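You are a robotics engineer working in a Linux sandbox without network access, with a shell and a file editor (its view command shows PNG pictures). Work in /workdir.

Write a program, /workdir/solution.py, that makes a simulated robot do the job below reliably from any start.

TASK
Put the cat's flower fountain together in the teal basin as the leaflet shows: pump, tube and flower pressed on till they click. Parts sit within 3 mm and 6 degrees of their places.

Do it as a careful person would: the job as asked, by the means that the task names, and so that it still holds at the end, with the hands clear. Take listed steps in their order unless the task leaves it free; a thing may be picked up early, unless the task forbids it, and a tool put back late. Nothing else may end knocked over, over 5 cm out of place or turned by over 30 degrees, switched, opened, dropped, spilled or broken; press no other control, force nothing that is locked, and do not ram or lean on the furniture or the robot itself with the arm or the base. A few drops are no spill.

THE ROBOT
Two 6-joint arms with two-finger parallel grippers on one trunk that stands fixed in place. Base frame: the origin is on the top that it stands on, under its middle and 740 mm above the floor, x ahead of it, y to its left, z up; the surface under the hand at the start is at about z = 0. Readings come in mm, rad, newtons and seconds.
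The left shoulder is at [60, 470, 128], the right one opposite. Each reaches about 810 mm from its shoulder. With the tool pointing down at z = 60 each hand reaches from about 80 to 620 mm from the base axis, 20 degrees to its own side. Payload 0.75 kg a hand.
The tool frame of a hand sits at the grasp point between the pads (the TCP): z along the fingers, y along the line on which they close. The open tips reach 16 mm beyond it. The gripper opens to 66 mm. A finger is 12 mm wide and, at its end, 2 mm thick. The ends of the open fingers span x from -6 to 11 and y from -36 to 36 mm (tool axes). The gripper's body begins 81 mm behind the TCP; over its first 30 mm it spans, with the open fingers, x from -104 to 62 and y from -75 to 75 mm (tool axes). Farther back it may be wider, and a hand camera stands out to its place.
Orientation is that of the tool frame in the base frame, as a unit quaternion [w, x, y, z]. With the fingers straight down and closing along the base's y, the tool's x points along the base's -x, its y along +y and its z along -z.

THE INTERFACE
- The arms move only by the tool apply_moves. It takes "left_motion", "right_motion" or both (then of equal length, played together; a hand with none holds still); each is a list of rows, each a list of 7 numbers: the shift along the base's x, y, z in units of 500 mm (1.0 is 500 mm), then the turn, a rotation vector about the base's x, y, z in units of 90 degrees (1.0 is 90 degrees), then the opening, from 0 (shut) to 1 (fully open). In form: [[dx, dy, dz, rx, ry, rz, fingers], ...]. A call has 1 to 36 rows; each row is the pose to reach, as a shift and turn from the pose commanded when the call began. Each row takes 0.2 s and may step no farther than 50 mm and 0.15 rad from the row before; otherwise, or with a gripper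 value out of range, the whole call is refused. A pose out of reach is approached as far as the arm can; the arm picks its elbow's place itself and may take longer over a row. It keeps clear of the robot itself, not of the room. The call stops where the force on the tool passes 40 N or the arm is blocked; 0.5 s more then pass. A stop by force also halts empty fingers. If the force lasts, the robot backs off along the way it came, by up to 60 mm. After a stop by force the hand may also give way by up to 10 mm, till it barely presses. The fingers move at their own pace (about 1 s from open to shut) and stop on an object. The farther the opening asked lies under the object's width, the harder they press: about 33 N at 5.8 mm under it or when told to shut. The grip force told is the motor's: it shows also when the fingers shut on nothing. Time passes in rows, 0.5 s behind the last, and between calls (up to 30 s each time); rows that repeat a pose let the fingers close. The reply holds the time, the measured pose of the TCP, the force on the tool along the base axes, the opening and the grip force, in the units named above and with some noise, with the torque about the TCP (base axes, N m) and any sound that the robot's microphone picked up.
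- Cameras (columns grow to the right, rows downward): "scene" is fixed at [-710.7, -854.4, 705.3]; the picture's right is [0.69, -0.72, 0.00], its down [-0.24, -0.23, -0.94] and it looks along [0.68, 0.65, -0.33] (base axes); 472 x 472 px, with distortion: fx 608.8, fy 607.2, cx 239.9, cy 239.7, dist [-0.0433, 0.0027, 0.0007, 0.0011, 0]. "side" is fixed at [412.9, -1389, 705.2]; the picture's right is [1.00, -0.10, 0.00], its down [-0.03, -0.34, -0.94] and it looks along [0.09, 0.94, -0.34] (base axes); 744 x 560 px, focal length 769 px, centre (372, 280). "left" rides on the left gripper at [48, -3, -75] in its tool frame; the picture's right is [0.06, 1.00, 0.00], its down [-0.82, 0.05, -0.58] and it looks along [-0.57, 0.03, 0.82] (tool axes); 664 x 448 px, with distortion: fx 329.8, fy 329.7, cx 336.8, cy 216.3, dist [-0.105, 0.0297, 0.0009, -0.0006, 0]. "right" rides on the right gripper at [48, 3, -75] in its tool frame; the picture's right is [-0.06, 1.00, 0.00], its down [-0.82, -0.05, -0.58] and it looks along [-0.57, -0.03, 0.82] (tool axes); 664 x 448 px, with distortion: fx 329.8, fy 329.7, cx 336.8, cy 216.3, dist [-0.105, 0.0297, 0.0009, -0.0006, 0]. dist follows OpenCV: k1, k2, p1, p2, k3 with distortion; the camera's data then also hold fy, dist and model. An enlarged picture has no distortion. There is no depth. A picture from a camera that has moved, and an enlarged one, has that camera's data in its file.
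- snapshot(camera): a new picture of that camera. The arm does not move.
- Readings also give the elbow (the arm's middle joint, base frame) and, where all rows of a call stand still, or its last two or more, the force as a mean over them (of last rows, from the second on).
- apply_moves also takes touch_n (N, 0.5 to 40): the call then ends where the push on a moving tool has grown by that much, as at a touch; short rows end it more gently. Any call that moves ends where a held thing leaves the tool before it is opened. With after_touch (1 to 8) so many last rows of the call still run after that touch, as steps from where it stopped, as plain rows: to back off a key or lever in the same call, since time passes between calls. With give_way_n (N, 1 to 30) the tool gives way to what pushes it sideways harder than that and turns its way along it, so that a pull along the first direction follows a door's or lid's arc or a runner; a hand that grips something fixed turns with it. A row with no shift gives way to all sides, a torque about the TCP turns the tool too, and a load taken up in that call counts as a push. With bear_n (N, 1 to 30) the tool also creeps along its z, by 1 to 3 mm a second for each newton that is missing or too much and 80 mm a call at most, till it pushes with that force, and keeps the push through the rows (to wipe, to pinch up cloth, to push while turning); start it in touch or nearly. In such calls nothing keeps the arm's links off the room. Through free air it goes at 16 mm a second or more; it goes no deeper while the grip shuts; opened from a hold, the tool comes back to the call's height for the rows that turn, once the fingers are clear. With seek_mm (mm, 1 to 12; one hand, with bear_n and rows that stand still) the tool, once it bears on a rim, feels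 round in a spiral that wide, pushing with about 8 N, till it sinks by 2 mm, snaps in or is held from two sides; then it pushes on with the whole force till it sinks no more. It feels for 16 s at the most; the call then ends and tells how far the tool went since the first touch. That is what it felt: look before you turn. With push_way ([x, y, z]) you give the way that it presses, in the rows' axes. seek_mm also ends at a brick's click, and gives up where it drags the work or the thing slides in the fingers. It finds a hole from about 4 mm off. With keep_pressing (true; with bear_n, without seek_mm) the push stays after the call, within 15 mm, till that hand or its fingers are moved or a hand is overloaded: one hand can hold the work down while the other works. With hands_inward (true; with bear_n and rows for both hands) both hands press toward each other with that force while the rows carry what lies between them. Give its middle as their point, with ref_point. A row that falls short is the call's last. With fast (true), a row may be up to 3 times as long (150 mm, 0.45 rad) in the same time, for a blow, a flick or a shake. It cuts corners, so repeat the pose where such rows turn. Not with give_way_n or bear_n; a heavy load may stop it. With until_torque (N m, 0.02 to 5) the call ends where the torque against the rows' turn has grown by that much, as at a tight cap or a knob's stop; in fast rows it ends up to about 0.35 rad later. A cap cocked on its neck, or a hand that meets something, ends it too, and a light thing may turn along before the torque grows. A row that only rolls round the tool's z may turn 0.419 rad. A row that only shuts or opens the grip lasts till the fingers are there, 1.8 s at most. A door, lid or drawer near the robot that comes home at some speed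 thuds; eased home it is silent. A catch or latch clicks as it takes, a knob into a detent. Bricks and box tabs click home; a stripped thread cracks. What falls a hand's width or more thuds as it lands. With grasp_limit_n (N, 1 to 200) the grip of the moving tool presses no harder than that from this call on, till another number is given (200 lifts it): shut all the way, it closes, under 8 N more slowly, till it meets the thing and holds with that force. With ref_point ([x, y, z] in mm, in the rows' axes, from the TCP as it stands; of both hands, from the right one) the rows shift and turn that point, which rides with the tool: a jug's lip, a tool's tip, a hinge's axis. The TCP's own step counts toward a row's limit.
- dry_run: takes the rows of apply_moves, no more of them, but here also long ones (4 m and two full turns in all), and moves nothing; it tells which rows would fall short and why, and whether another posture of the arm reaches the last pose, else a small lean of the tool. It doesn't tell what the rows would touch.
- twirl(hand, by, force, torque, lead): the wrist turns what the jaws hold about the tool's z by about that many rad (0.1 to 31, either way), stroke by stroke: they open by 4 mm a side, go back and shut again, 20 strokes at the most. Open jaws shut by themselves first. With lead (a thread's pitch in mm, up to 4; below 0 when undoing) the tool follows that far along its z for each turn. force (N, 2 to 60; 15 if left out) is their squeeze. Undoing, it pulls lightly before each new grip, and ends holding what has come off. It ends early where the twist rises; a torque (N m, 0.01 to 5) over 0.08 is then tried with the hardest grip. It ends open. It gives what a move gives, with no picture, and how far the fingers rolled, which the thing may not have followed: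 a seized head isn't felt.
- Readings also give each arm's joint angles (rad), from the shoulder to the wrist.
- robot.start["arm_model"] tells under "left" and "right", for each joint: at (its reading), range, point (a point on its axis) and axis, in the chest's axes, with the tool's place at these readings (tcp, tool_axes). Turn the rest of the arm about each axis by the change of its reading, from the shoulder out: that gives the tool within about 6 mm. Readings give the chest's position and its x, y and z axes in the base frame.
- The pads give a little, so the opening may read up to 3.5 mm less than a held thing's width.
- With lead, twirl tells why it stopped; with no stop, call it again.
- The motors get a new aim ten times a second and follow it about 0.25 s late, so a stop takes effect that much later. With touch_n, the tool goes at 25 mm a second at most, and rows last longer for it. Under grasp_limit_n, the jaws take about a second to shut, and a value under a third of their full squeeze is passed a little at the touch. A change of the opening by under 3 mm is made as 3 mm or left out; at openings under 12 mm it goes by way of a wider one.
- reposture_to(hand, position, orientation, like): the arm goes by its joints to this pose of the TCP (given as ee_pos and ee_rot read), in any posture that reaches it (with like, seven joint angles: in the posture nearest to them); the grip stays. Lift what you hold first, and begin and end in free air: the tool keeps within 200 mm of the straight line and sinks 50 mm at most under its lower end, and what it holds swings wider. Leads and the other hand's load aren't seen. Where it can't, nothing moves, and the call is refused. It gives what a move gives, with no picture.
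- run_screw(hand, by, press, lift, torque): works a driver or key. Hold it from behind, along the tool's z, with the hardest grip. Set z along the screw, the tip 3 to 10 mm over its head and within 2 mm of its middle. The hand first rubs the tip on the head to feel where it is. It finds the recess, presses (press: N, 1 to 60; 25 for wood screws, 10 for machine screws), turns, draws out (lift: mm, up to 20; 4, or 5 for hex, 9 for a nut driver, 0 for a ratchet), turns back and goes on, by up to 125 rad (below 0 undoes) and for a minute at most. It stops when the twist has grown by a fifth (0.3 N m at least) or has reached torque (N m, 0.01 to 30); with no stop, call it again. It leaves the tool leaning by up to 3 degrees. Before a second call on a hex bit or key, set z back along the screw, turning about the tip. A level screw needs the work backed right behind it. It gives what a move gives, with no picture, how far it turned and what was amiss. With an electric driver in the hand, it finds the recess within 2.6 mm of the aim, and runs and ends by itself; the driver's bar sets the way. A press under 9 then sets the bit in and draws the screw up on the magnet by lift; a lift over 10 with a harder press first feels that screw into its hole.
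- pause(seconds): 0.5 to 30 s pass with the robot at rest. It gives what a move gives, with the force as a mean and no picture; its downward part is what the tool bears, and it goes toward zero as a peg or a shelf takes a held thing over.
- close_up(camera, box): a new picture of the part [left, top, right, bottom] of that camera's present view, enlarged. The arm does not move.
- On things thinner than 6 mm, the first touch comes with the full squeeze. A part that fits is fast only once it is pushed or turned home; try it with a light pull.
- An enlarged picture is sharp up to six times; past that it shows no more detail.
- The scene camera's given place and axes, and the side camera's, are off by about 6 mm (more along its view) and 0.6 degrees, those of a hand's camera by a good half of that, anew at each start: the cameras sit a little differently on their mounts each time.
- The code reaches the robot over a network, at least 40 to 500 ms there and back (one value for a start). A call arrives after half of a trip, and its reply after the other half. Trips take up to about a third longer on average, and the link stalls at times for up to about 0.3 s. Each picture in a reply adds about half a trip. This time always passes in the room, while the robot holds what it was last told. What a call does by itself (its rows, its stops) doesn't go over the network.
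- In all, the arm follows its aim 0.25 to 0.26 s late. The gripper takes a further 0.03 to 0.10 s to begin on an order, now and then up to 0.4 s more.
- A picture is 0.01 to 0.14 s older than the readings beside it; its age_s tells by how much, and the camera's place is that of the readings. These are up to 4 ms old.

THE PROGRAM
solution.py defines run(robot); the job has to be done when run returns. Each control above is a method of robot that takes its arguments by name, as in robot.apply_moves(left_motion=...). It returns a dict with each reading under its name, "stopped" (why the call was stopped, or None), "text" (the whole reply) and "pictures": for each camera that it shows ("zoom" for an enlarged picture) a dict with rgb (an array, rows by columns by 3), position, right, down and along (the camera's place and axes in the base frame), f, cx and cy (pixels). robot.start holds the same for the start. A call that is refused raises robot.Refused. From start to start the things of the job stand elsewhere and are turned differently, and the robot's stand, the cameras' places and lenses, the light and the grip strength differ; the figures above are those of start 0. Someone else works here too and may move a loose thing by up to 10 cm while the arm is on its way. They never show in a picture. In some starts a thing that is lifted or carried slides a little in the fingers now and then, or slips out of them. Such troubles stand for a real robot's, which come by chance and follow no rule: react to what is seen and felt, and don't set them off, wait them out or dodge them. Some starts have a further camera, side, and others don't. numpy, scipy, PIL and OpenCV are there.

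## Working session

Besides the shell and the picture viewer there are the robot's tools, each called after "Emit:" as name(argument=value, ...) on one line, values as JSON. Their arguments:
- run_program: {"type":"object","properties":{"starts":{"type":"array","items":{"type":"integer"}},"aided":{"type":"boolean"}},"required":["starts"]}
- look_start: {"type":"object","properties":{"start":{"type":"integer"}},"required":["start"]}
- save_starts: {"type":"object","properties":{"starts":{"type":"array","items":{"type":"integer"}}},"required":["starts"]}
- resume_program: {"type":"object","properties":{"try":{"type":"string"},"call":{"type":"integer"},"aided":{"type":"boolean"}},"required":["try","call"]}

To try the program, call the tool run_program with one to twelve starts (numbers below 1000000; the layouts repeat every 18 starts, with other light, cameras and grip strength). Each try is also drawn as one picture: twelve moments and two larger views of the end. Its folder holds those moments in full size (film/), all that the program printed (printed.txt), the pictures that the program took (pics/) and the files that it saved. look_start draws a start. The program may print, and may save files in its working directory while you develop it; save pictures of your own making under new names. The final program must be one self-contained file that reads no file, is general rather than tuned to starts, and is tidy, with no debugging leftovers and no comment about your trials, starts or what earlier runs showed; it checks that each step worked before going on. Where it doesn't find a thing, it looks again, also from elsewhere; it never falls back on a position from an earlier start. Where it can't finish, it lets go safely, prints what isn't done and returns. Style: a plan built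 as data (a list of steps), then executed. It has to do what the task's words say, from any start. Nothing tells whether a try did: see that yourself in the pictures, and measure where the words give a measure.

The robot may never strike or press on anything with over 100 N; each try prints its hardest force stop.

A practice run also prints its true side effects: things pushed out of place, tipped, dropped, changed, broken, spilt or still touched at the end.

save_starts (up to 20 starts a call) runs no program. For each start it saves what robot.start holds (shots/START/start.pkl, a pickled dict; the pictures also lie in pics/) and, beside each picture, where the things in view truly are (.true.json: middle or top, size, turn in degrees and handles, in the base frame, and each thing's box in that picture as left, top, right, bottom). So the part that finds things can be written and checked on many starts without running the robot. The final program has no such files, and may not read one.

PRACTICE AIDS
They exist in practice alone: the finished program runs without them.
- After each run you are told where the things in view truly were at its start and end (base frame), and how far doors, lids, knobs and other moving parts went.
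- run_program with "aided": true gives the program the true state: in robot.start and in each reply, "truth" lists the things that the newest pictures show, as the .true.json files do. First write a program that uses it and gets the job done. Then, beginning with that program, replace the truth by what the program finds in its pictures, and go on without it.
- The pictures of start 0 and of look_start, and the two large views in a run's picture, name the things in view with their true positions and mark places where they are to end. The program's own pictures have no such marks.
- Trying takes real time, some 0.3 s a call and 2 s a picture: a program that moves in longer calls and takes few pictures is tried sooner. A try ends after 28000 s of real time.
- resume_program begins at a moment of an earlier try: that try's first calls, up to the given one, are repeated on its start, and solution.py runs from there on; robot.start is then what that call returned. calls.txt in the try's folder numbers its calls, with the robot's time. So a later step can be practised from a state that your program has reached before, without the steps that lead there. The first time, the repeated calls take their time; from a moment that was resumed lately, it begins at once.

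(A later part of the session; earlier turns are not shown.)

```bash
cd /workdir/dev; cat p0_head.py p1_shapes.py p2_view.py
```

```text
"""Assemble the cat's flower fountain with two arms, guided by the hand cameras."""
from collections import namedtuple

import cv2
import numpy as np
from scipy.spatial.transform import Rotation

X, Y, Z = np.eye(3)
DOWN = np.diag([-1.0, 1.0, -1.0])   # tool axes with the fingers straight down


# ---------------------------------------------------------------- geometry

def unit(v):
    return v / np.linalg.norm(v, axis=-1, keepdims=True)


def turn(rotvec):
    return Rotation.from_rotvec(rotvec).as_matrix()


def rotvec(matrix):
    return Rotation.from_matrix(matrix).as_rotvec()


def swing(a, b):
    """The shortest turn that takes direction a to direction b."""
    axis = np.cross(a, b)
    return turn(axis / max(np.linalg.norm(axis), 1e-12) * angle(a, b))


def angle(a, b):
    return np.arctan2(np.linalg.norm(np.cross(a, b)), a @ b)


def across(v, axis):
    """The part of v at right angles to the axis."""
    return v - (v @ axis) * axis


class Pose(namedtuple("Pose", "p R")):
    """A place in mm and a set of axes (the columns of R)."""

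    def at(self, points):
        return np.asarray(points, float) @ self.R.T + self.p

    def local(self, points):
        return (np.asarray(points, float) - self.p) @ self.R

    def __mul__(self, other):
        return Pose(self.at(other.p), self.R @ other.R)

    def inv(self):
        return Pose(-self.p @ self.R, self.R.T)

    def shifted(self, by):
        return Pose(self.p + by, self.R)

    @property
    def axis(self):
        return self.R[:, 2]


ORIGIN = Pose(np.zeros(3), np.eye(3))

# ---------------------------------------------------------------- the parts' shapes

def circle(radius, z, x=0.0, y=0.0, lobes=0.0):
    """Points round a level circle; with lobes, round eight petals that deep."""
    a = np.linspace(0, 2 * np.pi, int(20 * radius) + 1)
    r = radius - lobes * (1 - np.abs(np.cos(4 * a)))
    return np.c_[x + r * np.cos(a), y + r * np.sin(a), np.full(len(a), z)]


def line(a, b):
    return np.linspace(a, b, int(3 * np.linalg.norm(np.subtract(a, b))) + 2)


class Shape:
    """A turned part and the edges that show on it.

    section: its outline as (radius, height); circles: its edges round the axis, as rows of
    close points; walls: (radius, bottom, top) of its cylinders; marks: its other edges;
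    repeat: how often these look the same in a full turn.
    """

    def __init__(self, section, circles, walls, marks=(), repeat=0):
        self.section = np.array(section, float)
        self.curves, self.walls, self.repeat = [*circles, *marks], walls, repeat
        self.plain = Shape(section, circles, walls) if marks else self
        self.radius, self.height = self.section.max(axis=0)
        rim = np.vstack([line(a, b) for a, b in zip(section, section[1:])])
        self.skyline = np.array([(r, rim[np.abs(rim[:, 0] - r) < 1, 1].max())
                                 for r in np.linspace(rim[:, 0].min(), self.radius, 40)])

    def edges(self, eye, gap):
        """Points on the edges seen from the eye (own axes) and their tangents."""
        points, tangents = [np.zeros((0, 3))], [np.zeros((0, 3))]
        for curve in self.curves:
            stride = int(np.clip(gap * 3, 1, max(len(curve) // 6, 1)))
            pick = np.arange(stride // 2, len(curve) - 1, stride)
            points.append(curve[pick])
            tangents.append(unit(curve[pick + 1] - curve[np.maximum(pick - 1, 0)]))
        for r, z0, z1 in self.walls:
            away = np.hypot(eye[0], eye[1])
            n = max(2, int((z1 - z0) / gap * away / np.linalg.norm(eye))) if away > 1.2 * r else 0
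            z = z0 + (np.arange(n) + 0.5) * (z1 - z0) / max(n, 1)
            for side in (-1, 1):
                a = np.arctan2(eye[1], eye[0]) + side * np.arccos(min(1, r / max(away, 1e-6)))
                points.append(np.c_[np.full(n, r * np.cos(a)), np.full(n, r * np.sin(a)), z])
                tangents.append(np.tile(Z, (n, 1)))
        points, tangents = np.vstack(points), np.vstack(tangents)
        free = ~self.hides(points, eye, 2.5)
        return points[free], tangents[free]

    def hides(self, points, eye, skin=0.5):
        """Whether the part stands between each point and the eye (own axes)."""
        ray = eye - points
        reach = np.linalg.norm(ray, axis=1)
        ray = ray / reach[:, None]
        dd = ray[:, 0] ** 2 + ray[:, 1] ** 2
        pd = points[:, 0] * ray[:, 0] + points[:, 1] * ray[:, 1]
        pp = points[:, 0] ** 2 + points[:, 1] ** 2
        hit = np.zeros(len(points), bool)
        with np.errstate(divide="ignore", invalid="ignore"):
            for (r0, z0), (r1, z1) in zip(self.section, self.section[1:]):
                if z0 == z1:
                    t = (z0 - points[:, 2]) / ray[:, 2]
                    rr = pp + 2 * pd * t + dd * t * t
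                    hit |= (t > 0.2 * skin) & (t < reach) & ((rr - r0 * r0) * (rr - r1 * r1) <= 0)
                    continue
                slope = (r1 - r0) / (z1 - z0)
                u, v = r0 + slope * (points[:, 2] - z0), slope * ray[:, 2]
                a, b, c = dd - v * v, pd - u * v, pp - u * u
                root = np.sqrt(b * b - a * c)
                for t in ((-b - root) / a, (-b + root) / a):
                    z = points[:, 2] + t * ray[:, 2]
                    hit |= (t > 0.2 * skin) & (t < reach) & ((z - z0) * (z - z1) <= 0)
        return hit

    def gap(self, points):
        """How near the points (own axes) come to the part as they are lowered from above."""
        beside = np.hypot(points[:, 0], points[:, 1])[:, None] - self.skyline[:, 0]
        return np.hypot(beside, np.maximum(points[:, 2:] - self.skyline[:, 1], 0)).min()


class Squashed:
    """A soft part as it looks when it is pressed to a share of its width along its own y."""

    def __init__(self, shape, share):
        self.shape, self.scale = shape, np.array([1, share, 1])

    def edges(self, eye, gap):
        return [part * self.scale for part in self.shape.edges(eye / self.scale, gap)]

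    def hides(self, points, eye):
        return self.shape.hides(points / self.scale, eye / self.scale)


RING = 43.0   # how far the dish's two pod rings lie from its middle
SHAPES = {
    "basin": Shape(
        [(0, 0), (79.75, 0), (79.75, 60.5), (78.25, 62), (75.25, 62), (73.75, 60.5), (73.75, 8), (22.6, 8),
         (22.6, 15), (20.7, 15), (19.5, 13.8), (19.5, 8), (0, 8)],
        [circle(79.7, 1.2), circle(79.75, 60.5), circle(78.25, 62), circle(75.25, 62), circle(73.75, 60.5),
         circle(73.75, 8), circle(22.6, 15), circle(20.7, 15), circle(19.5, 13.8), circle(19.5, 8)],
        [(79.75, 0, 60.5)]),
    "pump": Shape(
        [(0, 0), (18.2, 0), (19, 0.8), (19, 28.5), (17.5, 30), (5, 30), (5, 42.5), (3.5, 44), (0, 44)],
        [circle(19, 0.8), circle(19, 28.5), circle(17.5, 30), circle(5, 42.5), circle(3.5, 44)],
        [(19, 0.8, 28.5), (5, 30, 42.5)]),
    "collar": Shape(
        [(21.2, 0), (28, 0), (28, 21.5), (27.5, 22), (21.2, 22), (19.7, 20.5), (19.7, 1.2), (21.2, 0)],
        [circle(28, 0.4), circle(27.8, 21.8), circle(21.2, 22), circle(19.7, 20.5), circle(19.7, 1.2)],
        [(28, 0, 21.5)]),
    "tube": Shape(
        [(5.4, 0), (7.5, 0), (8.5, 1), (8.5, 67), (7.5, 68), (6.4, 68), (5.4, 67), (5.4, 0)],
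        [circle(8.5, 1), circle(8.5, 67), circle(7.5, 68), circle(6.4, 68), circle(5.4, 67)],
        [(8.5, 1, 67)]),
    "dish": Shape(
        [(9.2, 0), (72, 0), (72, 16.4), (79.8, 16.4), (79.8, 18.8), (69.1, 18.8), (69.1, 3.3), (14, 3.3),
         (14, 20.1), (9.2, 20.1), (9.2, 0)],
        [circle(79.8, 18.8), circle(79.8, 16.4), circle(69.1, 18.8), circle(69.1, 3.3), circle(72, 0.6),
         circle(14, 3.3), circle(14, 20.1), circle(9.2, 20.1)],
        [(14, 3.3, 20.1), (72, 0.6, 16.4)],
        [circle(r, z, x) for x in (-RING, RING) for r, z in ((20.65, 6.4), (23.25, 7.3))], repeat=2),
    "ring": Shape([(20.65, 0), (23.25, 0), (23.25, 4), (21.6, 4), (20.65, 3.1), (20.65, 0)], [], []),
    "pod": Shape(
        [(0, 0), (19, 0), (20, 1), (20, 13), (19, 14), (0, 14)],
        [circle(20, 1), circle(20.1, 4), circle(20.1, 10), circle(20, 13), circle(19, 14)],
        [(20, 1, 13)]),
    "disc": Shape(
        [(9.2, 0), (79.8, 0), (79.8, 3.4), (78.6, 3.4), (78.6, 6), (15, 6), (15, 26), (9.2, 26), (9.2, 0)],
        [circle(79.8, 0.05), circle(79.8, 3.4), circle(78.6, 6), circle(15, 6), circle(15, 26), circle(9.2, 26)],
        [(15, 6, 26)],
        [circle(2.55, 6.1, 61.95 * np.cos(a), 61.95 * np.sin(a)) for a in np.arange(24) * np.pi / 12], repeat=24),
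    "flower": Shape(
        [(8.7, 0), (13, 0), (13, 15.7), (25, 15.7), (23, 17.8), (11, 17.8), (11, 27.8), (7, 32), (0, 32)],
        [circle(11, 17.8), circle(11, 27.8), circle(7.05, 32)],
        [(11, 17.8, 27.8)],
        [circle(29.3, 15.8, lobes=6.3), circle(28.3, 17.9, lobes=6.05)], repeat=8),
}

TIP = np.array([2.5, 0.0, 16.0])   # the middle between the fingertips, in tool axes


class Fingers:
    """The two fingers as the hand's own camera sees them, at a given opening."""

    def __init__(self, width):
        outer, top, under = np.array([(7.4, 1.9, 16), (7.4, 0, 16), (-2.5, 0, 16)])
        back, belly = np.array([(0.198, 0.443, -1), (-0.359, 0.101, -1)])
        lines = [line(outer + back, outer + 36 * back), line(top - X, under + X),
                 line(under + 2 * belly, under + 40 * belly)]
        knuckle, root = outer + 40 * back, under + 75 * belly
        corners = [under, top, outer, knuckle, knuckle + (3, 20, 0), knuckle + (3, 90, 0), root + 110 * Y, root]
        border = np.vstack([np.linspace(a, b, 12) for a, b in zip(corners, corners[1:] + corners[:1])])
        sides = [np.array([1, side, 1]) for side in (-1, 1)]
        self.curves = [(c + Y * width / 2) * side for side in sides for c in lines]
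        self.borders = [(border + Y * width / 2) * side for side in sides]

    def edges(self, eye, gap):
        picks = [c[::2] for c in self.curves]
        return np.vstack(picks), np.vstack([np.tile(unit(c[1] - c[0]), (len(c), 1)) for c in picks])

    def cover(self, view, tool):
        """Mark the part of the picture that the fingers fill."""
        margin = int(4 + 2.0 * view.scale(tool.p))
        for border in self.borders:
            polygon = [np.clip(view.project(tool.at(border)), -20000, 20000).astype(np.int32)]
            cv2.fillPoly(view.covered, polygon, 1)
            cv2.polylines(view.covered, polygon, True, 1, margin)


# ---------------------------------------------------------------- pictures and edge fitting

def camera_pose(pic):
    axes = np.array([pic["right"], pic["down"], pic["along"]], float).T
    return Pose(np.array(pic["position"], float), Rotation.from_matrix(axes).as_matrix())


class View:
    """A picture with its camera, and the things known to block its sight."""

    def __init__(self, pic, camera=None):
        self.camera = camera or camera_pose(pic)
        self.rgb = np.asarray(pic["rgb"])[:, :, :3]
        self.size = np.array(self.rgb.shape[1::-1])
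        self.f = np.array([pic["f"], pic.get("fy") or pic["f"]], float)
        self.centre = np.array([pic["cx"], pic["cy"]], float) - 0.5
        dist = pic.get("dist")
        self.dist = np.zeros(4) if dist is None else np.array(dist, float)[:4]
        self.tone = np.log(self.rgb.astype(np.float32) + 25) * 100
        self.covered = np.zeros(self.rgb.shape[:2], np.uint8)
        self.blockers = []
        self.maps = {}

    def project(self, points):
        v = self.camera.local(points)
        depth = np.maximum(v[..., 2], 1e-3)
        x, y = v[..., 0] / depth, v[..., 1] / depth
        k1, k2, p1, p2 = self.dist
        rr = np.minimum(x * x + y * y, 4)
        gain = 1 + k1 * rr + k2 * rr * rr
        u = x * gain + 2 * p1 * x * y + p2 * (rr + 2 * x * x)
        w = y * gain + p1 * (rr + 2 * y * y) + 2 * p2 * x * y
        return np.stack([u, w], axis=-1) * self.f + self.centre

    def ray(self, pixels):
        matrix = np.array([[self.f[0], 0, self.centre[0]], [0, self.f[1], self.centre[1]], [0, 0, 1]])
        xy = cv2.undistortPoints(np.array(pixels, float).reshape(-1, 1, 2), matrix, self.dist)[:, 0]
        return unit(np.c_[xy, np.ones(len(xy))] @ self.camera.R.T)

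    def scale(self, point):
        """Pixels per mm at a point."""
        return self.f[0] / max(self.camera.local(point)[2], 30.0)

    def shows(self, pixels):
        inside = ((pixels > 3) & (pixels < self.size - 4)).all(axis=-1)
        return inside & (self.read(self.covered, pixels) == 0)

    def read(self, image, pixels):
        index = np.clip(np.rint(pixels), 0, self.size - 1).astype(int)
        return image[index[..., 1], index[..., 0]]

    def blocked(self, points):
        hidden = np.zeros(len(points), bool)
        for shape, pose in self.blockers:
            hidden |= shape.hides(pose.local(points), pose.local(self.camera.p))
        return hidden

    def outline(self, shape, pose, gap=4.0, anywhere=False):
        """The shape's edge points in sight: own points, pixels and normals."""
        gap = max(gap / self.scale(pose.p), 0.5)
        own, tangents = shape.edges(pose.local(self.camera.p), gap)
        points = pose.at(own)
        pixels = self.project(points)
        along = self.project(pose.at(own + 0.05 * tangents)) - pixels
        normals = np.c_[along[:, 1], -along[:, 0]] / (np.linalg.norm(along, axis=1)[:, None] + 1e-12)
        keep = (anywhere | self.shows(pixels)) & ~self.blocked(points)
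        return own[keep], pixels[keep], normals[keep]

    def contrast(self, pixels, normals, reach):
        """Edge strength along each normal, in half-pixel steps out to either side."""
        steps = np.arange(-2 * reach - 6, 2 * reach + 7) / 2
        side = np.c_[-normals[:, 1], normals[:, 0]]
        total = 0
        for k in (-2, -1, 0, 1, 2):
            grid = (pixels + k * side)[:, None] + steps[None, :, None] * normals[:, None]
            total = total + cv2.remap(self.tone, grid.astype(np.float32), None, cv2.INTER_LINEAR,
                                      borderMode=cv2.BORDER_REPLICATE) / 5
        slope = cv2.sepFilter2D(total, -1, SLOPE, np.ones(1, np.float32))
        return steps[5:-5], np.sqrt((slope[:, 5:-5] ** 2).mean(axis=2))

    def nearest_edges(self, pixels, normals, spread):
        """For each point the offset of the likeliest edge along its normal, and its clearness."""
        steps, strength = self.contrast(pixels, normals, int(np.ceil(2.5 * spread)))
        left, mid, right = strength[:, :-2], strength[:, 1:-1], strength[:, 2:]
        clear = np.where((mid >= left) & (mid > right), mid ** 2 / (mid ** 2 + FAINT ** 2), 0)
        best = np.argmax(clear * np.exp(-0.5 * (steps[1:-1] / spread) ** 2), axis=1)
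        rows = np.arange(len(best))
        a, b, c = left[rows, best], mid[rows, best], right[rows, best]
        fine = np.clip(0.5 * (a - c) / np.minimum(a - 2 * b + c, -1e-6), -0.5, 0.5)
        return steps[1:-1][best] + 0.5 * fine, clear[rows, best]


_taps = np.arange(-5, 6) / 2
SLOPE = (_taps * np.exp(-0.5 * (_taps / 0.7) ** 2)).astype(np.float32)
SLOPE /= SLOPE @ _taps.astype(np.float32)
FAINT = 3.0   # the edge strength that counts half

Fit = namedtuple("Fit", "pose score seen")


def refine(view, shape, pose, loose, prior=None, spread=1.5):
    """Fit a shape's edges to the picture.

    loose: how far the prior pose may be off, along and about its own axes (mm, degrees).
    """
    prior = prior or pose
    frame = np.kron(np.eye(2), prior.R.T) / np.r_[loose[:3], np.radians(loose[3:])][:, None]
    scale = view.scale(pose.p)
    for span in np.r_[np.geomspace(spread, 0.3, 5), 0.3]:
        own, pixels, normals = view.outline(shape, pose)
        if len(own) < 6:
            return Fit(pose, 0.0, 0.0)
        width = max(span * scale, 0.9)
        offset, clear = view.nearest_edges(pixels, normals, width)
        arm = own @ pose.R.T
        grad = np.stack([((view.project(arm + pose.p + 0.01 * e) - pixels) * normals).sum(1) / 0.01
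                         for e in np.eye(3)], axis=1)
        rows = np.c_[grad, np.cross(arm, grad)]
        noise = max(0.35, 0.1 * scale) * np.sqrt(max(len(own), 30) / 30)
        back = np.r_[prior.p - pose.p, rotvec(prior.R @ pose.R.T)]
        step = np.zeros(6)
        for _ in range(4):
            weight = clear / (noise * (1 + ((offset - rows @ step) / (0.8 * width)) ** 2)) ** 2
            info = rows.T @ (rows * weight[:, None]) + frame.T @ frame
            step = np.linalg.solve(info, rows.T @ (weight * offset) + frame.T @ frame @ back)
        pose = Pose(pose.p + step[:3], turn(step[3:]) @ pose.R)
    agree = clear * np.exp(-0.5 * (offset / max(0.9, 0.35 * scale)) ** 2)
    return Fit(pose, agree.mean(), len(own) * max(4 / scale, 0.5))


def edge_maps(view, slack):
    """For eight directions: how clear an edge lies within slack pixels of each pixel."""
    if slack not in view.maps:
        smooth = cv2.GaussianBlur(view.tone, (0, 0), 0.9)
        gx, gy = (cv2.Sobel(smooth, -1, i, 1 - i, scale=1 / 8) for i in (1, 0))
        xx, xy, yy = (gx * gx).mean(2), (gx * gy).mean(2), (gy * gy).mean(2)
        disc = cv2.getStructuringElement(cv2.MORPH_ELLIPSE, (2 * slack + 1,) * 2)
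        maps = []
        for a in np.arange(8) * np.pi / 4:
            power = np.maximum((xx - yy) * np.cos(a) + 2 * xy * np.sin(a) - 0.6 * (xx + yy), 0) * 2.5
            clear = (power / (power + (1.5 * FAINT) ** 2)).astype(np.float32)
            maps.append(cv2.GaussianBlur(cv2.dilate(clear, disc), (0, 0), 0.5 + 0.5 * slack))
        view.maps[slack] = np.stack(maps)
    return view.maps[slack]


def template(view, shape, pose):
    """Up to 150 edge points (own axes) with their directions in the picture, in eighths."""
    own, _, normals = view.outline(shape, pose, gap=4.0, anywhere=True)
    pick = np.unique(np.linspace(0, len(own) - 1, min(len(own), 150)).astype(int))
    return own[pick], np.rint(np.arctan2(normals[pick, 1], normals[pick, 0]) * 8 / np.pi).astype(int) % 8


def match(view, points, ways, slack):
    """For each row of points, how well the picture's edges agree with them."""
    pixels = view.project(points)
    index = np.clip(np.rint(pixels), 0, view.size - 1).astype(int)
    shown = view.shows(pixels)
    agree = edge_maps(view, slack)[ways, index[..., 1], index[..., 0]]
    return (agree * shown).sum(-1) / (shown.sum(-1) + 0.15 * len(ways) + 1)


def locate(view, shape, guess, loose):
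    """Search ever more finely about the guess, then fit from the best few poses found."""
    own, ways = template(view, shape, guess)
    if view.shows(view.project(guess.at(own))).sum() < 6:
        return Fit(guess, 0.0, 0.0)
    spread = np.r_[loose[:3], np.radians(loose[3:])]

    def points(trials):
        spins = turn(trials[:, 3:] * spread[3:])
        return guess.at(own @ spins.transpose(0, 2, 1) + trials[:, None, :3] * spread[:3])

    drift = (view.project(points(0.01 * np.eye(6))) - view.project(guess.at(own))).reshape(6, -1) / 0.01
    sway, modes = np.linalg.eigh(drift @ drift.T / len(own))
    coarse = 2.0
    while np.prod(np.sqrt(1 + 4 * sway / coarse ** 2)) > 1000:
        coarse *= 1.15
    dice = np.random.default_rng(0)
    best = np.zeros((1, 6))
    for grain in [None, *np.geomspace(coarse, 1.2, 4)]:
        steps = dice.normal(size=(1000 if grain else 2500, 6))
        if grain:
            steps = 0.7 * (steps / np.sqrt(1 + sway / grain ** 2)) @ modes.T
        trials = np.vstack([best, best[np.arange(len(steps)) % len(best)] + steps])
        slack = int(np.clip(round(0.6 * (grain or coarse)), 1, 8))
        score = match(view, points(trials), ways, slack) - 0.004 * (trials ** 2).sum(1)
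        best = []
        while len(best) < 12 and np.isfinite(score).any():
            best.append(trials[np.argmax(score)])
            score[((trials - best[-1]) @ modes) ** 2 @ sway < (grain or coarse) ** 2] = -np.inf
        best = np.array(best)
    fits = [refine(view, shape, guess * Pose(trial[:3], turn(trial[3:])), loose, guess,
                   max(0.6, 2.5 / view.scale(guess.p))) for trial in best[:3] * spread]
    return max(fits, key=lambda fit: fit.score - 0.004 * np.sum((guess.local(fit.pose.p) / loose[:3]) ** 2))
```

```bash
cd /workdir/dev; cat p3_arm.py p4_search.py
```

```text
# ---------------------------------------------------------------- one arm

JOINTS = [0, 1, 3, 4, 5, 6]   # the entries of the joint readings that are real joints
STIFFNESS = np.array([250.0, 250.0, 300.0, 65.0, 65.0, 65.0])   # of the joints, N m per rad
RUN_UP = np.array([0.02, 0.04, 0.035])   # a turn of the first three joints that takes up their slack
WIDEST = 66.0


def heading(v):
    return np.arctan2(v[1], v[0])


def facing(yaw, lean=0.0):
    """Tool axes with the camera looking along the yaw and the fingers leaning that way."""
    return turn(Z * yaw) @ turn(-Y * np.radians(lean)) @ DOWN


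def between(a, b, stride):
    """Poses from a (left out) to b, in steps of at most stride mm."""
    spin = rotvec(b.R @ a.R.T)
    count = int(max(np.linalg.norm(b.p - a.p) / stride, np.linalg.norm(spin) / 0.12)) + 1
    return [Pose(a.p + (b.p - a.p) * k / count, turn(spin * k / count) @ a.R) for k in range(1, count + 1)]


class Link:
    """The robot, with its newest readings and whether a click has been heard."""

    def __init__(self, robot):
        self.robot, self.start = robot, robot.start
        self.readings = dict(robot.start)
        self.clicked = False

    def call(self, control, **arguments):
        reply = getattr(self.robot, control)(**arguments)
        self.clicked |= any(sound in str(reply.get("heard")) for sound in ("snap", "click"))
        if control == "apply_moves":
            self.readings = reply
        return reply


class Arm:
    """An arm with its hand and camera.

    Its poses are the tool's places as read, with the axes set true by what the camera saw.
    """

    def __init__(self, link, side):
        self.link, self.side = link, side
        self.model = link.start["arm_model"][side]
        self.shoulder = np.add(self.model["point"][1], link.start["chest position"])
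        self.skew = np.eye(3)   # the turn from the read axes to the true ones, in the arm's plane
        self.aim = self.read()
        self.opening = WIDEST
        self.mount = self.listed_mount = self.aim.inv() * camera_pose(link.start["pictures"][side])
        self.mount_score = 0.5
        self.calibrate(link.start["pictures"][side])

    def calibrate(self, pic):
        """Find where the camera truly sits from how it sees the fingers, unless that is well known."""
        if self.mount_score < 0.8:
            loose = np.array([3, 2.5, 3.5, 0.2, 0.2, 0.2])
            fit = locate(View(pic, self.listed_mount), Fingers(self.width), ORIGIN, loose)
            say("mount", fit.score, fit.pose.p)  #D
            if fit.score > self.mount_score:
                self.mount, self.mount_score = fit.pose.inv() * self.listed_mount, fit.score

    def reading(self, name):
        return np.array(self.link.readings[f"{self.side}_{name}"], float)

    def read(self):
        w, x, y, z = self.reading("ee_rot")
        return Pose(self.reading("ee_pos"), Rotation.from_quat([x, y, z, w]).as_matrix())

    def plane(self, point):
        """Axes that point away from the shoulder, across the arm and up."""
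        return turn(Z * heading(point - self.shoulder))

    def true(self, pose):
        plane = self.plane(pose.p)
        return Pose(pose.p, plane @ self.skew @ plane.T @ pose.R)

    def raw(self, pose):
        plane = self.plane(pose.p)
        return Pose(pose.p, plane @ self.skew.T @ plane.T @ pose.R)

    def correct(self, by):
        """Turn the axes that are taken for true."""
        plane = self.plane(self.tool.p)
        self.skew = plane.T @ by @ plane @ self.skew

    @property
    def tool(self):
        return self.true(self.read())

    @property
    def width(self):
        return float(self.reading("width"))

    def stretch(self, pose):
        """The distance from the shoulder to the wrist with the tool at that pose."""
        wrist = np.linalg.norm(np.subtract(self.model["tcp"], self.model["point"][5]))
        return np.linalg.norm(pose.at(-wrist * Z) - self.shoulder)

    def jacobian(self):
        """The tool's shift (mm) and turn for each joint's turn, as the arm stands."""
        link, joints = Pose(np.zeros(3), np.eye(3)), []
        for i in JOINTS:
            point, axis = np.array(self.model["point"][i]), unit(np.array(self.model["axis"][i]))
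            joints.append((link.at(point), link.R @ axis))
            spin = turn(axis * (self.reading("joint angles")[i] - self.model["at"][i]))
            link = link * Pose(point - spin @ point, spin)
        tcp = link.at(self.model["tcp"])
        return np.array([np.r_[np.cross(axis, tcp - point), axis] for point, axis in joints]).T

    def play(self, poses, **options):
        """Command a row for each pose (read axes). Returns why the arm stopped, or None."""
        for first in range(0, len(poses), 36):
            batch = poses[first:first + 36]
            rows = [np.r_[(pose.p - self.aim.p) / 500, rotvec(pose.R @ self.aim.R.T) * 2 / np.pi,
                          self.opening / WIDEST].tolist() for pose in batch]
            stopped = self.link.call("apply_moves", **{self.side + "_motion": rows}, **options)["stopped"]
            if stopped:
                self.aim = self.read()
                return stopped
            self.aim = batch[-1]
        return None

    def move(self, *goals, stride=30.0, **options):
        """Go through the goals in straight lines."""
        poses = [self.aim]
        for goal in goals:
            poses += between(poses[-1], self.raw(goal), stride)
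        return self.play(poses[1:], **options)

    def settle(self, goal, within=0.8, tries=4):
        """Come to rest at the goal.

        The joints stick, so each try takes the same run-up from above and makes up for the last miss.
        """
        goal = self.raw(goal)
        start = goal.shifted(-np.linalg.solve(np.linalg.inv(self.jacobian())[:3, :3], RUN_UP))
        for gain in [1.0] + [0.7] * (tries - 1):
            if self.play(between(self.aim, start, 25) + [start] + between(start, goal, 7)):
                return False
            rest = self.read()
            askew = np.degrees(np.linalg.norm(rotvec(rest.R @ goal.R.T))) > 0.8
            self.aim = Pose(goal.p + gain * (rest.p - goal.p), rest.R if askew else goal.R)
            miss = rest.p - goal.p
            if np.hypot(*miss[:2]) < within and abs(miss[2]) < 2 * within and not askew:
                return True
        return False

    def grip(self, opening):
        """Send the fingers to an opening and wait till they are at rest."""
        self.opening = float(np.clip(opening, 0, WIDEST))
        for _ in range(3):
            if not self.play([self.aim] * 6):
                break

    def view(self, pic):
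        """The picture with its camera set true and the fingers marked."""
        tool = self.true(camera_pose(pic) * self.listed_mount.inv())
        view = View(pic, tool * self.mount)
        view.tool = tool
        Fingers(self.width).cover(view, tool)
        return view

    def look(self):
        pic = self.link.call("snapshot", camera=self.side)["pictures"][self.side]
        if self.opening == WIDEST:
            self.calibrate(pic)
        return self.view(pic)

    def zoom(self, view, *things):
        """An enlarged picture of things that the view shows, given as (shape, pose)."""
        pixels = view.project(np.vstack([pose.at(circle(shape.radius + 8, z))
                                         for shape, pose in things for z in (-4, shape.height + 4)]))
        low, high = np.maximum(pixels.min(axis=0), 0), np.minimum(pixels.max(axis=0), view.size)
        half = np.clip(((high - low) / view.size).max(), 1 / 6, 1) * view.size / 2
        middle = np.clip((low + high) / 2, half, view.size - half)
        box = np.rint(np.r_[middle - half, middle + half]).astype(int).tolist()
        close = self.view(self.link.call("close_up", camera=self.side, box=box)["pictures"]["zoom"])
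        close.blockers = view.blockers
        return close

    def level(self, view, pose):
        """Take the pose's axis for upright, in the view too. Returns the pose as it then lies."""
        before = view.tool
        self.correct(swing(pose.axis, Z))
        view.tool = Pose(before.p, swing(pose.axis, Z) @ before.R)
        view.camera = view.tool * self.mount
        return view.tool * before.inv() * pose

    def give(self):
        """How the hand yields to each newton that pushes it up: its shift and its turn."""
        jacobian = self.jacobian()
        return jacobian @ (jacobian[2] / 1000 / STIFFNESS)

    def shift(self, by, **options):
        return self.move(self.true(self.aim).shifted(by), **options)

    def press(self, most):
        """Press straight down, ever harder, till a click is heard, the hand sinks or the force is reached.

        The aim is led the way the hand would yield, so that the hand itself stays as it is.
        """
        base, give, height = self.aim, self.give(), self.tool.p[2]

        def pushing(force):
            return Pose(base.p - give[:3] * force, turn(-give[3:] * force) @ base.R)

        for force in range(4, most + 1, 4):
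            if self.play([pushing(force - 2), pushing(force)]):
                return
            say("press", force, "sunk %.1f" % (height - self.tool.p[2]), self.reading("contact_force"))  #D
            if self.link.clicked or height - self.tool.p[2] > 7:
                break
        self.play([pushing(force / 2), base])


# ---------------------------------------------------------------- finding things

class Stack:
    """Parts put together, as one shape in the basin's axes."""

    def __init__(self, parts):
        self.parts = [(SHAPES[kind], pose) for kind, pose in parts]
        self.radius = SHAPES["basin"].radius
        self.height = max(pose.p[2] + shape.height for shape, pose in self.parts)

    def edges(self, eye, gap):
        found = []
        for i, (shape, pose) in enumerate(self.parts):
            own, tangents = shape.edges(pose.local(eye), gap)
            free = ~self.hides(pose.at(own), eye, 2.5, but=i)
            found.append((pose.at(own)[free], tangents[free] @ pose.R.T))
        return [np.concatenate(column) for column in zip(*found)]

    def hides(self, points, eye, skin=0.5, but=None):
        hit = np.zeros(len(points), bool)
        for i, (shape, pose) in enumerate(self.parts):
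            if i != but:
                hit |= shape.hides(pose.local(points), pose.local(eye), skin)
        return hit


# Where a part shows its colour, as (radius, height), then that colour and its scatter. A colour is
# green over red, blue over green and brightness over the picture's, all as logarithms.
COLOURS = {
    "basin": ([(77, 62), (60, 50)], (0.42, -0.06, -0.3), (0.22, 0.15, 0.9)),
    "pump": ([(12, 30), (16, 20)], (0, -0.02, -0.9), (0.1, 0.12, 0.5)),
    "collar": ([(24.5, 22)], (0.5, 0.45, -0.5), (0.3, 0.25, 0.7)),
    "tube": ([(4, 52), (4, 34), (4, 16)], (0.35, -0.68, -0.7), (0.28, 0.33, 0.85)),
    "dish": ([(74.5, 18.3), (58, 8)], (0, -0.03, 0.25), (0.08, 0.09, 0.35)),
    "pod": ([(8, 14), (16, 14)], (-0.02, 0, -0.8), (0.1, 0.12, 0.45)),
    "disc": ([(40, 6), (74, 6)], (0, -0.03, 0.05), (0.08, 0.09, 0.45)),
    "flower": ([(3, 32), (7, 30)], (-0.05, -0.6, 0.1), (0.14, 0.25, 0.45)),
}


def colour_share(view, kind, feet, rings=None):
    """For parts standing at these feet: how much of their rings in sight has their colour."""
    own_rings, colour, scatter = COLOURS[kind]
    if kind not in view.maps:
        red, green, blue = cv2.GaussianBlur(view.tone, (0, 0), 1.0).transpose(2, 0, 1) / 100
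        light = (red + green + blue) / 3
        seen = np.dstack([green - red, blue - green, light - np.median(light[view.covered == 0])])
        view.maps[kind] = np.exp(-0.5 * (((seen - colour) / scatter) ** 4).sum(axis=2))
    a = np.arange(12) * np.pi / 6
    spots = np.vstack([np.c_[r * np.cos(a), r * np.sin(a), np.full(12, z)] for r, z in rings or own_rings])
    pixels = view.project(feet[:, None] + spots)
    shown = view.shows(pixels)
    return (view.read(view.maps[kind], pixels) * shown).sum(1) / np.maximum(shown.sum(1), 0.5 * len(spots))


def find_turn(view, shape, fit, loose):
    """Turn a part that is fitted by its round edges till its marks agree as well."""
    if not shape.repeat:
        return fit
    poses = [fit.pose * Pose(np.zeros(3), turn(Z * a))
             for a in np.linspace(-np.pi, np.pi, 120 // shape.repeat + 6) / shape.repeat]
    scores = []
    for pose in poses:
        own, ways = template(view, shape, pose)
        scores.append(match(view, pose.at(own), ways, 2))
    return refine(view, shape, poses[np.argmax(scores)], np.r_[loose[:5], 3])


def spot(view, kind, floor, allowed, lean):
    """The likeliest places of a part that stands on that floor within some degrees of lean, as (trust, fit)."""
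    shape = SHAPES[kind]
    step = 2 + shape.radius / 10
    x, y = np.meshgrid(np.arange(40, 560, step), np.arange(-520, 520, step))
    feet = np.c_[x.ravel(), y.ravel(), np.full(x.size, floor)]
    feet = feet[allowed(feet) & (np.linalg.norm(feet - view.camera.p, axis=1) < 520)]
    feet = feet[(np.abs(view.project(feet) - view.size / 2) < 0.55 * view.size).all(axis=1)]
    if not len(feet):
        return []
    around = colour_share(view, kind, feet, [(shape.radius + 16, shape.height / 2)])
    share = colour_share(view, kind, feet) * (1 - 0.8 * around)
    loose = np.array([2 * step, 2 * step, 6, lean, lean, 0.1])
    found = []
    while len(found) < 3 and share.max() > 0.25:
        near = np.linalg.norm(feet - feet[np.argmax(share)], axis=1) < shape.radius + 8
        foot = np.average(feet[near], axis=0, weights=share[near] ** 8)
        share[near] = 0
        fit = find_turn(view, shape, locate(view, shape.plain, Pose(foot, np.eye(3)), loose), loose)
        found.append((trust(view, kind, fit), fit))
    return found


def trust(view, kind, fit):
    """How sure it is, from 0 to 1, that the fit has met that part."""
    shape = SHAPES[kind]
    in_sight = len(view.outline(shape, fit.pose)[0]) / max(len(view.outline(shape, fit.pose, anywhere=True)[0]), 1)
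    colour = colour_share(view, kind, fit.pose.p[None])[0]
    return fit.score * min(1, 0.25 + 1.5 * colour) * min(1, in_sight / 0.6)
```

```bash
cd /workdir/dev; sed -n 1,330p p5_job.py
```

```text
# ---------------------------------------------------------------- the plan

# kind: the part; onto: what it is seated on; seat: where its foot ends on that; entry: how far above
# its seat it begins to engage; hold: at what height and width the pads take it; squeeze: how far under
# that width they are sent; push: for a part that has to click, at what height and opening the
# fingertips can press on it; watched: it hides its seat from its own hand, so the other hand looks.
Step = namedtuple("Step", "kind onto seat entry hold squeeze push watched")
PLAN = [
    Step("pump", "basin", (0, 0, 8), 7, (18, 38), 38, (30, 22), False),
    Step("collar", "basin", (0, 0, 15), 23, (13, 56), 3, None, False),
    Step("tube", "basin", (0, 0, 38), 14, (56, 17), 17, (67, 0), False),
    Step("dish", "basin", (0, 0, 46), 60, (13.5, 28), 28, None, True),
    Step("pod", "dish", (RING, 0, 3.3), 4, (11.5, 40), 5, None, False),
    Step("pod", "dish", (-RING, 0, 3.3), 4, (11.5, 40), 5, None, False),
    Step("disc", "basin", (0, 0, 65), 41, (17, 30), 30, None, True),
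    Step("flower", "basin", (0, 0, 95), 11, (25, 22), 22, (32, 0), False),
]
ATTEMPTS = 10   # at each step

# Places to look from: degrees inward about the shoulder, and mm from it.
LOOKOUTS = [(52, 430), (52, 330), (52, 240), (20, 400), (75, 330), (20, 250), (75, 190), (35, 160)]
# Where a part that catches on its seat's edge is tried next: mm away from the shoulder and across.
NUDGES = [(-0.3, 0), (-1.5, 0), (-0.5, 1.5), (-0.5, -1.5), (1.2, 0), (-2.2, 1.5), (-2.2, -1.5), (1, 2), (1, -2)]
FLOORS = {"basin": 8, "dish": 3.3, "disc": 6}   # where things lie in the wide parts
PAD = np.array([2.1, 0, 11])   # the middle between the pads, in tool axes
CRUISE = 170.0                 # the height at which an empty hand clears everything

Sighting = namedtuple("Sighting", "trust kind pose")
Load = namedtuple("Load", "held foot axes")   # the part's pose in the tool; its foot and the tool's axes when taken


class Trouble(Exception):
    """Something did not go as it should."""


class Missing(Trouble):
    """A thing is not seen from any lookout."""


def check(stopped):
    if stopped:
        raise Trouble(stopped)


def upright(pose):
    return Pose(pose.p, swing(pose.axis, Z) @ pose.R)


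def tilt(pose):
    return np.degrees(angle(pose.axis, Z))


def resting(pose):
    """A part's pose as it stands: upright, unless it plainly leans on something."""
    return upright(pose) if tilt(pose) < 4 else pose


def apart(a, b):
    """The distance between points as seen from above."""
    return np.linalg.norm((a - b)[..., :2], axis=-1)


def overlap(a, b):
    return apart(a.pose.p, b.pose.p) < 0.8 * (SHAPES[a.kind].radius + SHAPES[b.kind].radius)


def half_turn(a):
    """The angle of a line, which is the same after half a turn."""
    return (a + np.pi / 2) % np.pi - np.pi / 2


def hand_points(width):
    """Points on the outside of the fingers, the camera and the gripper's body, in tool axes."""
    points = [(x, side * (width / 2 + y), 16 - s) for s in range(0, 80, 6) for side in (-1, 1)
              for x in (-3 - 0.36 * s, 2, 8 + 0.2 * s) for y in (0.1 * s, 2 + 0.45 * s)]
    points += [(x, y, z) for x, z in ((30, -88), (48, -75), (68, -61)) for y in (-25, -12, 0, 12, 25)]
    points += [(x, y, -81) for x in range(-104, 63, 15) for y in range(-75, 76, 15)]
    return np.array(points, float)


class Job:
    def __init__(self, robot):
        self.link = Link(robot)
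        self.arms = [Arm(self.link, side) for side in ("left", "right")]
        self.arm = self.arms[0]            # the arm at work
        self.built = [("basin", ORIGIN)]   # the parts in place, in the basin's axes
        self.basin = {}                    # where each arm sees the basin
        self.loose = [step.kind for step in PLAN]
        self.sightings = []                # of the loose parts, the newest first
        self.load = None                   # what the arm at work holds

    def other(self, arm):
        return self.arms[arm is self.arms[0]]

    def nearest(self, point):
        return min(self.arms, key=lambda arm: apart(point, arm.shoulder))

    def sighted(self, kind):
        return [one for one in self.sightings if one.kind == kind]

    def standing(self, arm):
        """What is built so far, as (shape, pose) for that arm."""
        return [(SHAPES[kind], self.basin[arm] * pose) for kind, pose in self.built]

    def widest(self):
        """The topmost of the wide parts in place, and its pose in the basin's axes."""
        return [(kind, pose) for kind, pose in self.built if kind in FLOORS][-1]

    def seat(self, step):
        """The step's seat in the basin's axes."""
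        return dict(self.built)[step.onto] * Pose(np.array(step.seat, float), np.eye(3))

    # ------------------------------------------------------------ getting about

    @staticmethod
    def travel(arm, goal, height=CRUISE):
        """Go to the goal, and sideways no lower than the height."""
        if apart(goal.p, arm.tool.p) > 10:
            if arm.tool.p[2] < height - 5:
                check(arm.shift(Z * (height + 15 - arm.tool.p[2]), stride=15))
            check(arm.move(goal.shifted(Z * max(height - goal.p[2], 0))))
        check(arm.move(goal))

    @staticmethod
    def post(arm, inward, reach, height):
        yaw = -np.sign(arm.shoulder[1]) * np.radians(inward)
        return Pose(arm.shoulder * (1, 1, 0) + turn(Z * yaw) @ (reach, 0, height), facing(yaw))

    def park(self, arm):
        goal = self.post(arm, 20, 280, 230)
        if np.linalg.norm(arm.tool.p - goal.p) > 40:
            self.travel(arm, goal)

    def face_basin(self, arm, back, height, lean):
        """Bring an empty hand to look at the basin, from that far back and that high."""
        arm.opening = WIDEST
        plane = arm.plane(self.basin[arm].p)
        self.travel(arm, Pose(self.basin[arm].p + plane @ (-back, 0, height), facing(heading(plane[:, 0]), lean)))

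    def watch(self, arm):
        """Post the arm beside the basin, to watch the other hand's work."""
        for _ in range(3):
            before = self.basin[arm].p
            self.face_basin(arm, 210, 160, 26)
            if self.find_stack(arm, arm.look(), 10) and apart(self.basin[arm].p, before) < 25:
                return
        raise Trouble("the basin is no longer where it was")

    # ------------------------------------------------------------ finding

    def fit_stack(self, arm, view, guess, slack):
        """Find what is built so far near the guess, and level the arm by it."""
        stack = Stack(self.built)
        spin = 0.1 if "dish" not in dict(self.built) else 3 if slack > 3 else 0.3
        loose = np.array([slack, slack, min(slack, 6), 1.5, 1.5, spin])
        fit = locate(view, stack, guess, loose)
        fit = refine(view, stack, fit.pose, loose * (2, 2, 2, 2, 2, 1), spread=0.8)
        dbg("stack", view, [(stack, fit.pose)], fit, guess)  #D
        if fit.score < 0.42 or fit.seen < 320:
            return False
        before, self.basin[arm] = self.basin.get(arm), arm.level(view, fit.pose)
        if before is None or apart(before.p, fit.pose.p) > 20:
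            self.basin[self.other(arm)] = self.basin[arm]
        return True

    def find_stack(self, arm, view, slack):
        """Find what is built so far where it was last seen, or else anywhere in the picture."""
        if self.basin and self.fit_stack(arm, view, self.basin[arm], slack):
            return True
        kind, seat = self.widest()
        sure, fit = max(spot(view, kind, 5 + seat.p[2], lambda feet: True, 4),
                        key=lambda one: one[0], default=(0, None))
        if sure < 0.38:
            return False
        fit = refine(view, SHAPES[kind], fit.pose, np.array([20, 20, 20, 6, 6, 1]))
        guesses = [fit.pose * Pose(np.zeros(3), turn(Z * a)) * seat.inv() for a in (0, np.pi)]
        before = self.basin.get(arm, ORIGIN)
        return self.fit_stack(arm, view, min(guesses, key=lambda pose: angle(pose.R[:, 0], before.R[:, 0])), 4)

    def scan(self, arm, view, kinds, floor, allowed, lean):
        """Note the loose parts that the picture shows on that floor, each checked on an enlargement."""
        found = [Sighting(sure, kind, fit.pose) for kind in sorted(set(kinds))
                 for sure, fit in spot(view, kind, floor, allowed, lean) if sure > 0.45]
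        while found:
            first = max(found, key=lambda one: one.trust)
            rivals = {one.kind: one for one in sorted(found, key=lambda one: one.trust) if overlap(one, first)}
            found = [one for one in found if not overlap(one, first)]
            if any(old.kind == first.kind and old.trust > 0.8 and apart(old.pose.p, first.pose.p) < 10
                   for old in self.sightings):
                continue
            close = arm.zoom(view, (SHAPES[first.kind], first.pose))
            checked = []
            for _, kind, pose in rivals.values():
                fit = locate(close, SHAPES[kind], pose, np.array([2, 2, 3, 0.7 * lean, 0.7 * lean, 2]))
                dbg("spot " + kind, close, [(SHAPES[kind], fit.pose)], fit, pose, "trust %.2f at %s" % (trust(view, kind, fit), fit.pose.p.round()))  #D
                checked.append(Sighting(trust(view, kind, fit), kind, resting(fit.pose)))
            self.note(max(checked, key=lambda one: one.trust))

    def note(self, new):
        """Keep a sighting, unless a surer one of another part stands in its place."""
        if new.trust > max([0.6] + [old.trust for old in self.sightings if old.kind != new.kind and overlap(old, new)]):
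            self.forget(new)
            others = [old for old in self.sightings if old.kind != new.kind]
            self.sightings = [new, *self.sighted(new.kind)][:self.loose.count(new.kind)] + others

    def forget(self, sighting):
        self.sightings = [old for old in self.sightings if not overlap(old, sighting)]

    def scan_board(self, arm, view, allowed):
        basin = self.basin[arm].p
        self.scan(arm, view, self.loose, basin[2], lambda feet: allowed(feet) & (apart(feet, basin) > 85), 1.5)

    def survey(self, arm, lookout):
        """Look for the basin and the loose parts from one lookout."""
        self.park(self.other(arm))
        arm.opening = WIDEST
        self.travel(arm, self.post(arm, *lookout, 280))
        view = arm.look()
        if self.find_stack(arm, view, 10) or self.basin:
            self.scan_board(arm, view, lambda feet: apart(feet, arm.shoulder) < 540)

    def search(self, found):
        """Go from lookout to lookout, the best ones first, till found() holds. Returns whether it does."""
        for lookouts in (LOOKOUTS[:3], LOOKOUTS[3:]):
            for arm in (self.arm, self.other(self.arm)):
                for lookout in lookouts:
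                    if found():
                        return True
                    self.survey(arm, lookout)
        return found()

    def explore(self):
        """Look over the whole board."""
        for arm in self.arms:
            for lookout in LOOKOUTS[:3]:
                self.survey(arm, lookout)
        if not self.search(lambda: self.basin):
            raise Missing("the basin was not found")

    def search_basin(self, arm, step):
        """Look for a lost part on what is built. Returns its pose in the basin's axes if it is at its seat."""
        self.park(self.other(arm))
        self.face_basin(arm, 100, 175, 0)
        view = arm.look()
        self.find_stack(arm, view, 10)
        view.blockers = self.standing(arm)
        basin, seat, (wide, base) = self.basin[arm], self.seat(step), self.widest()
        placed = [basin.at(pose.p) for kind, pose in self.built if kind == step.kind]
        known = len(self.sighted(step.kind))
        places = [(basin.at(seat.p), 12), (basin.at(base.p + Z * FLOORS[wide]), 80), (basin.at(seat.p + Z * step.entry), 25)]
        for middle, radius in places:
            self.scan(arm, view, [step.kind], middle[2],
                      lambda feet: np.all([apart(feet, middle) < radius] + [apart(feet, p) > 35 for p in placed], axis=0), 5)
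            if len(self.sighted(step.kind)) > known:
                found = self.sighted(step.kind)[0]
                part = basin.inv() * found.pose
                say("IN BASIN", step.kind, part.p - seat.p, "tilt %.1f" % tilt(part), rel_truth(step.kind))  #D
                if np.linalg.norm(part.p - seat.p) > 7:
                    return None
                self.forget(found)
                return self.inspect(arm, step, Pose(seat.p, upright(part).R)) or part
        return None

    # ------------------------------------------------------------ taking a part

    def placing_axes(self, arm, step):
        """The yaw and the lean of the hand as it seats the part."""
        seat = self.basin[arm] * self.seat(step)
        yaw, leans = heading(seat.p - arm.shoulder), (12, 16, 20, 24)
        if any(step.seat[:2]):   # beside the tube, which the fingers have to straddle
            off = half_turn(yaw - heading(seat.p - self.basin[arm].p))
            yaw, leans = yaw + np.clip(off, -0.38, 0.38) - off, (12, 16)
        highest = seat.p + Z * (step.entry + step.hold[0] + 45)
        return yaw, next((lean for lean in leans if arm.stretch(Pose(highest, facing(yaw, lean))) < 550), leans[-1])

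    def grasp(self, arm, step, part, yaw):
        """The tool's pose that has the part between the pads."""
        axes = facing(yaw, self.placing_axes(arm, step)[1])
        return Pose(part.at(Z * step.hold[0]) - axes @ PAD, axes)

    def room(self, arm, step, part, yaw, opening):
        """How far the hand stays from other things as it goes down round the part."""
        points = self.grasp(arm, step, part, yaw).at(hand_points(opening))
        things = self.standing(arm) + [(SHAPES[one.kind], one.pose) for one in self.sightings
                                       if not overlap(one, Sighting(1, step.kind, part))]
        return min(shape.gap(pose.local(points)) for shape, pose in things if shape is not SHAPES["ring"])

    def sight(self, arm, step, view, guess, slack):
        """The pose of a part that stands about where it is guessed, or None."""
        shape = SHAPES[step.kind]
        big = shape.radius > 50
        view.blockers = self.standing(arm)
        lean = 3 if tilt(guess) > 4 else 1.5 if big else 0.7
        loose = np.array([slack, slack, min(slack, 6), lean, lean, 3])
        fit = locate(view, shape, guess, loose)
        if step.kind == "tube" and fit.score > 0.4:   # its rim's edges lie too close for the whole picture
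            view = arm.zoom(view, (shape, fit.pose))
            fit = locate(view, shape, fit.pose, np.r_[2.5, 2.5, 4, loose[3:]])
        dbg("see " + step.kind, view, [(shape, fit.pose)], fit, guess)  #D
        if fit.score < 0.55 or fit.seen < 80:
            return None
        if big and tilt(guess) < 4 and apart(fit.pose.p, self.basin[arm].p) > 85:
            return arm.level(view, fit.pose)
        return resting(fit.pose)

    def approach(self, arm, step, part):
        """Come over the part, turned so that the fingers have room. Returns its pose and that yaw."""
        natural = self.placing_axes(arm, step)[0]
        ways = [(natural + np.radians(a * side), min(step.hold[1] + spare, WIDEST))
                for spare in (26, 14, 9) for a in range(0, 91, 15) for side in (1, -1)]
        way, moved = None, True
        for _ in range(5):
            rooms = {one: min(self.room(arm, step, part, *one), 8) for one in ways}
            if not moved and rooms[way] > max(rooms.values()) - 2:
                return part, way[0]
            way = max(ways, key=rooms.get)
            say("pick", step.kind, "yaw %.0f of %.0f open %d room %.0f" % (np.degrees(way[0]), np.degrees(natural), way[1], self.room(arm, step, part, *way)))  #D
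            arm.opening = way[1]
            self.travel(arm, self.grasp(arm, step, part, way[0]).shifted(turn(Z * way[0]) @ (-20, 0, 75)))
            view = arm.look()
            seen = self.sight(arm, step, view, part, 12)
            if seen:
                self.note(Sighting(1, step.kind, seen))
            self.scan_board(arm, view, lambda feet: apart(feet, part.p) < 170)
            if seen is None:
                raise Trouble(f"the {step.kind} is no longer where it was")
            part, moved = seen, apart(seen.p, part.p) > 20
        raise Trouble(f"the hand finds no room round the {step.kind}")
```

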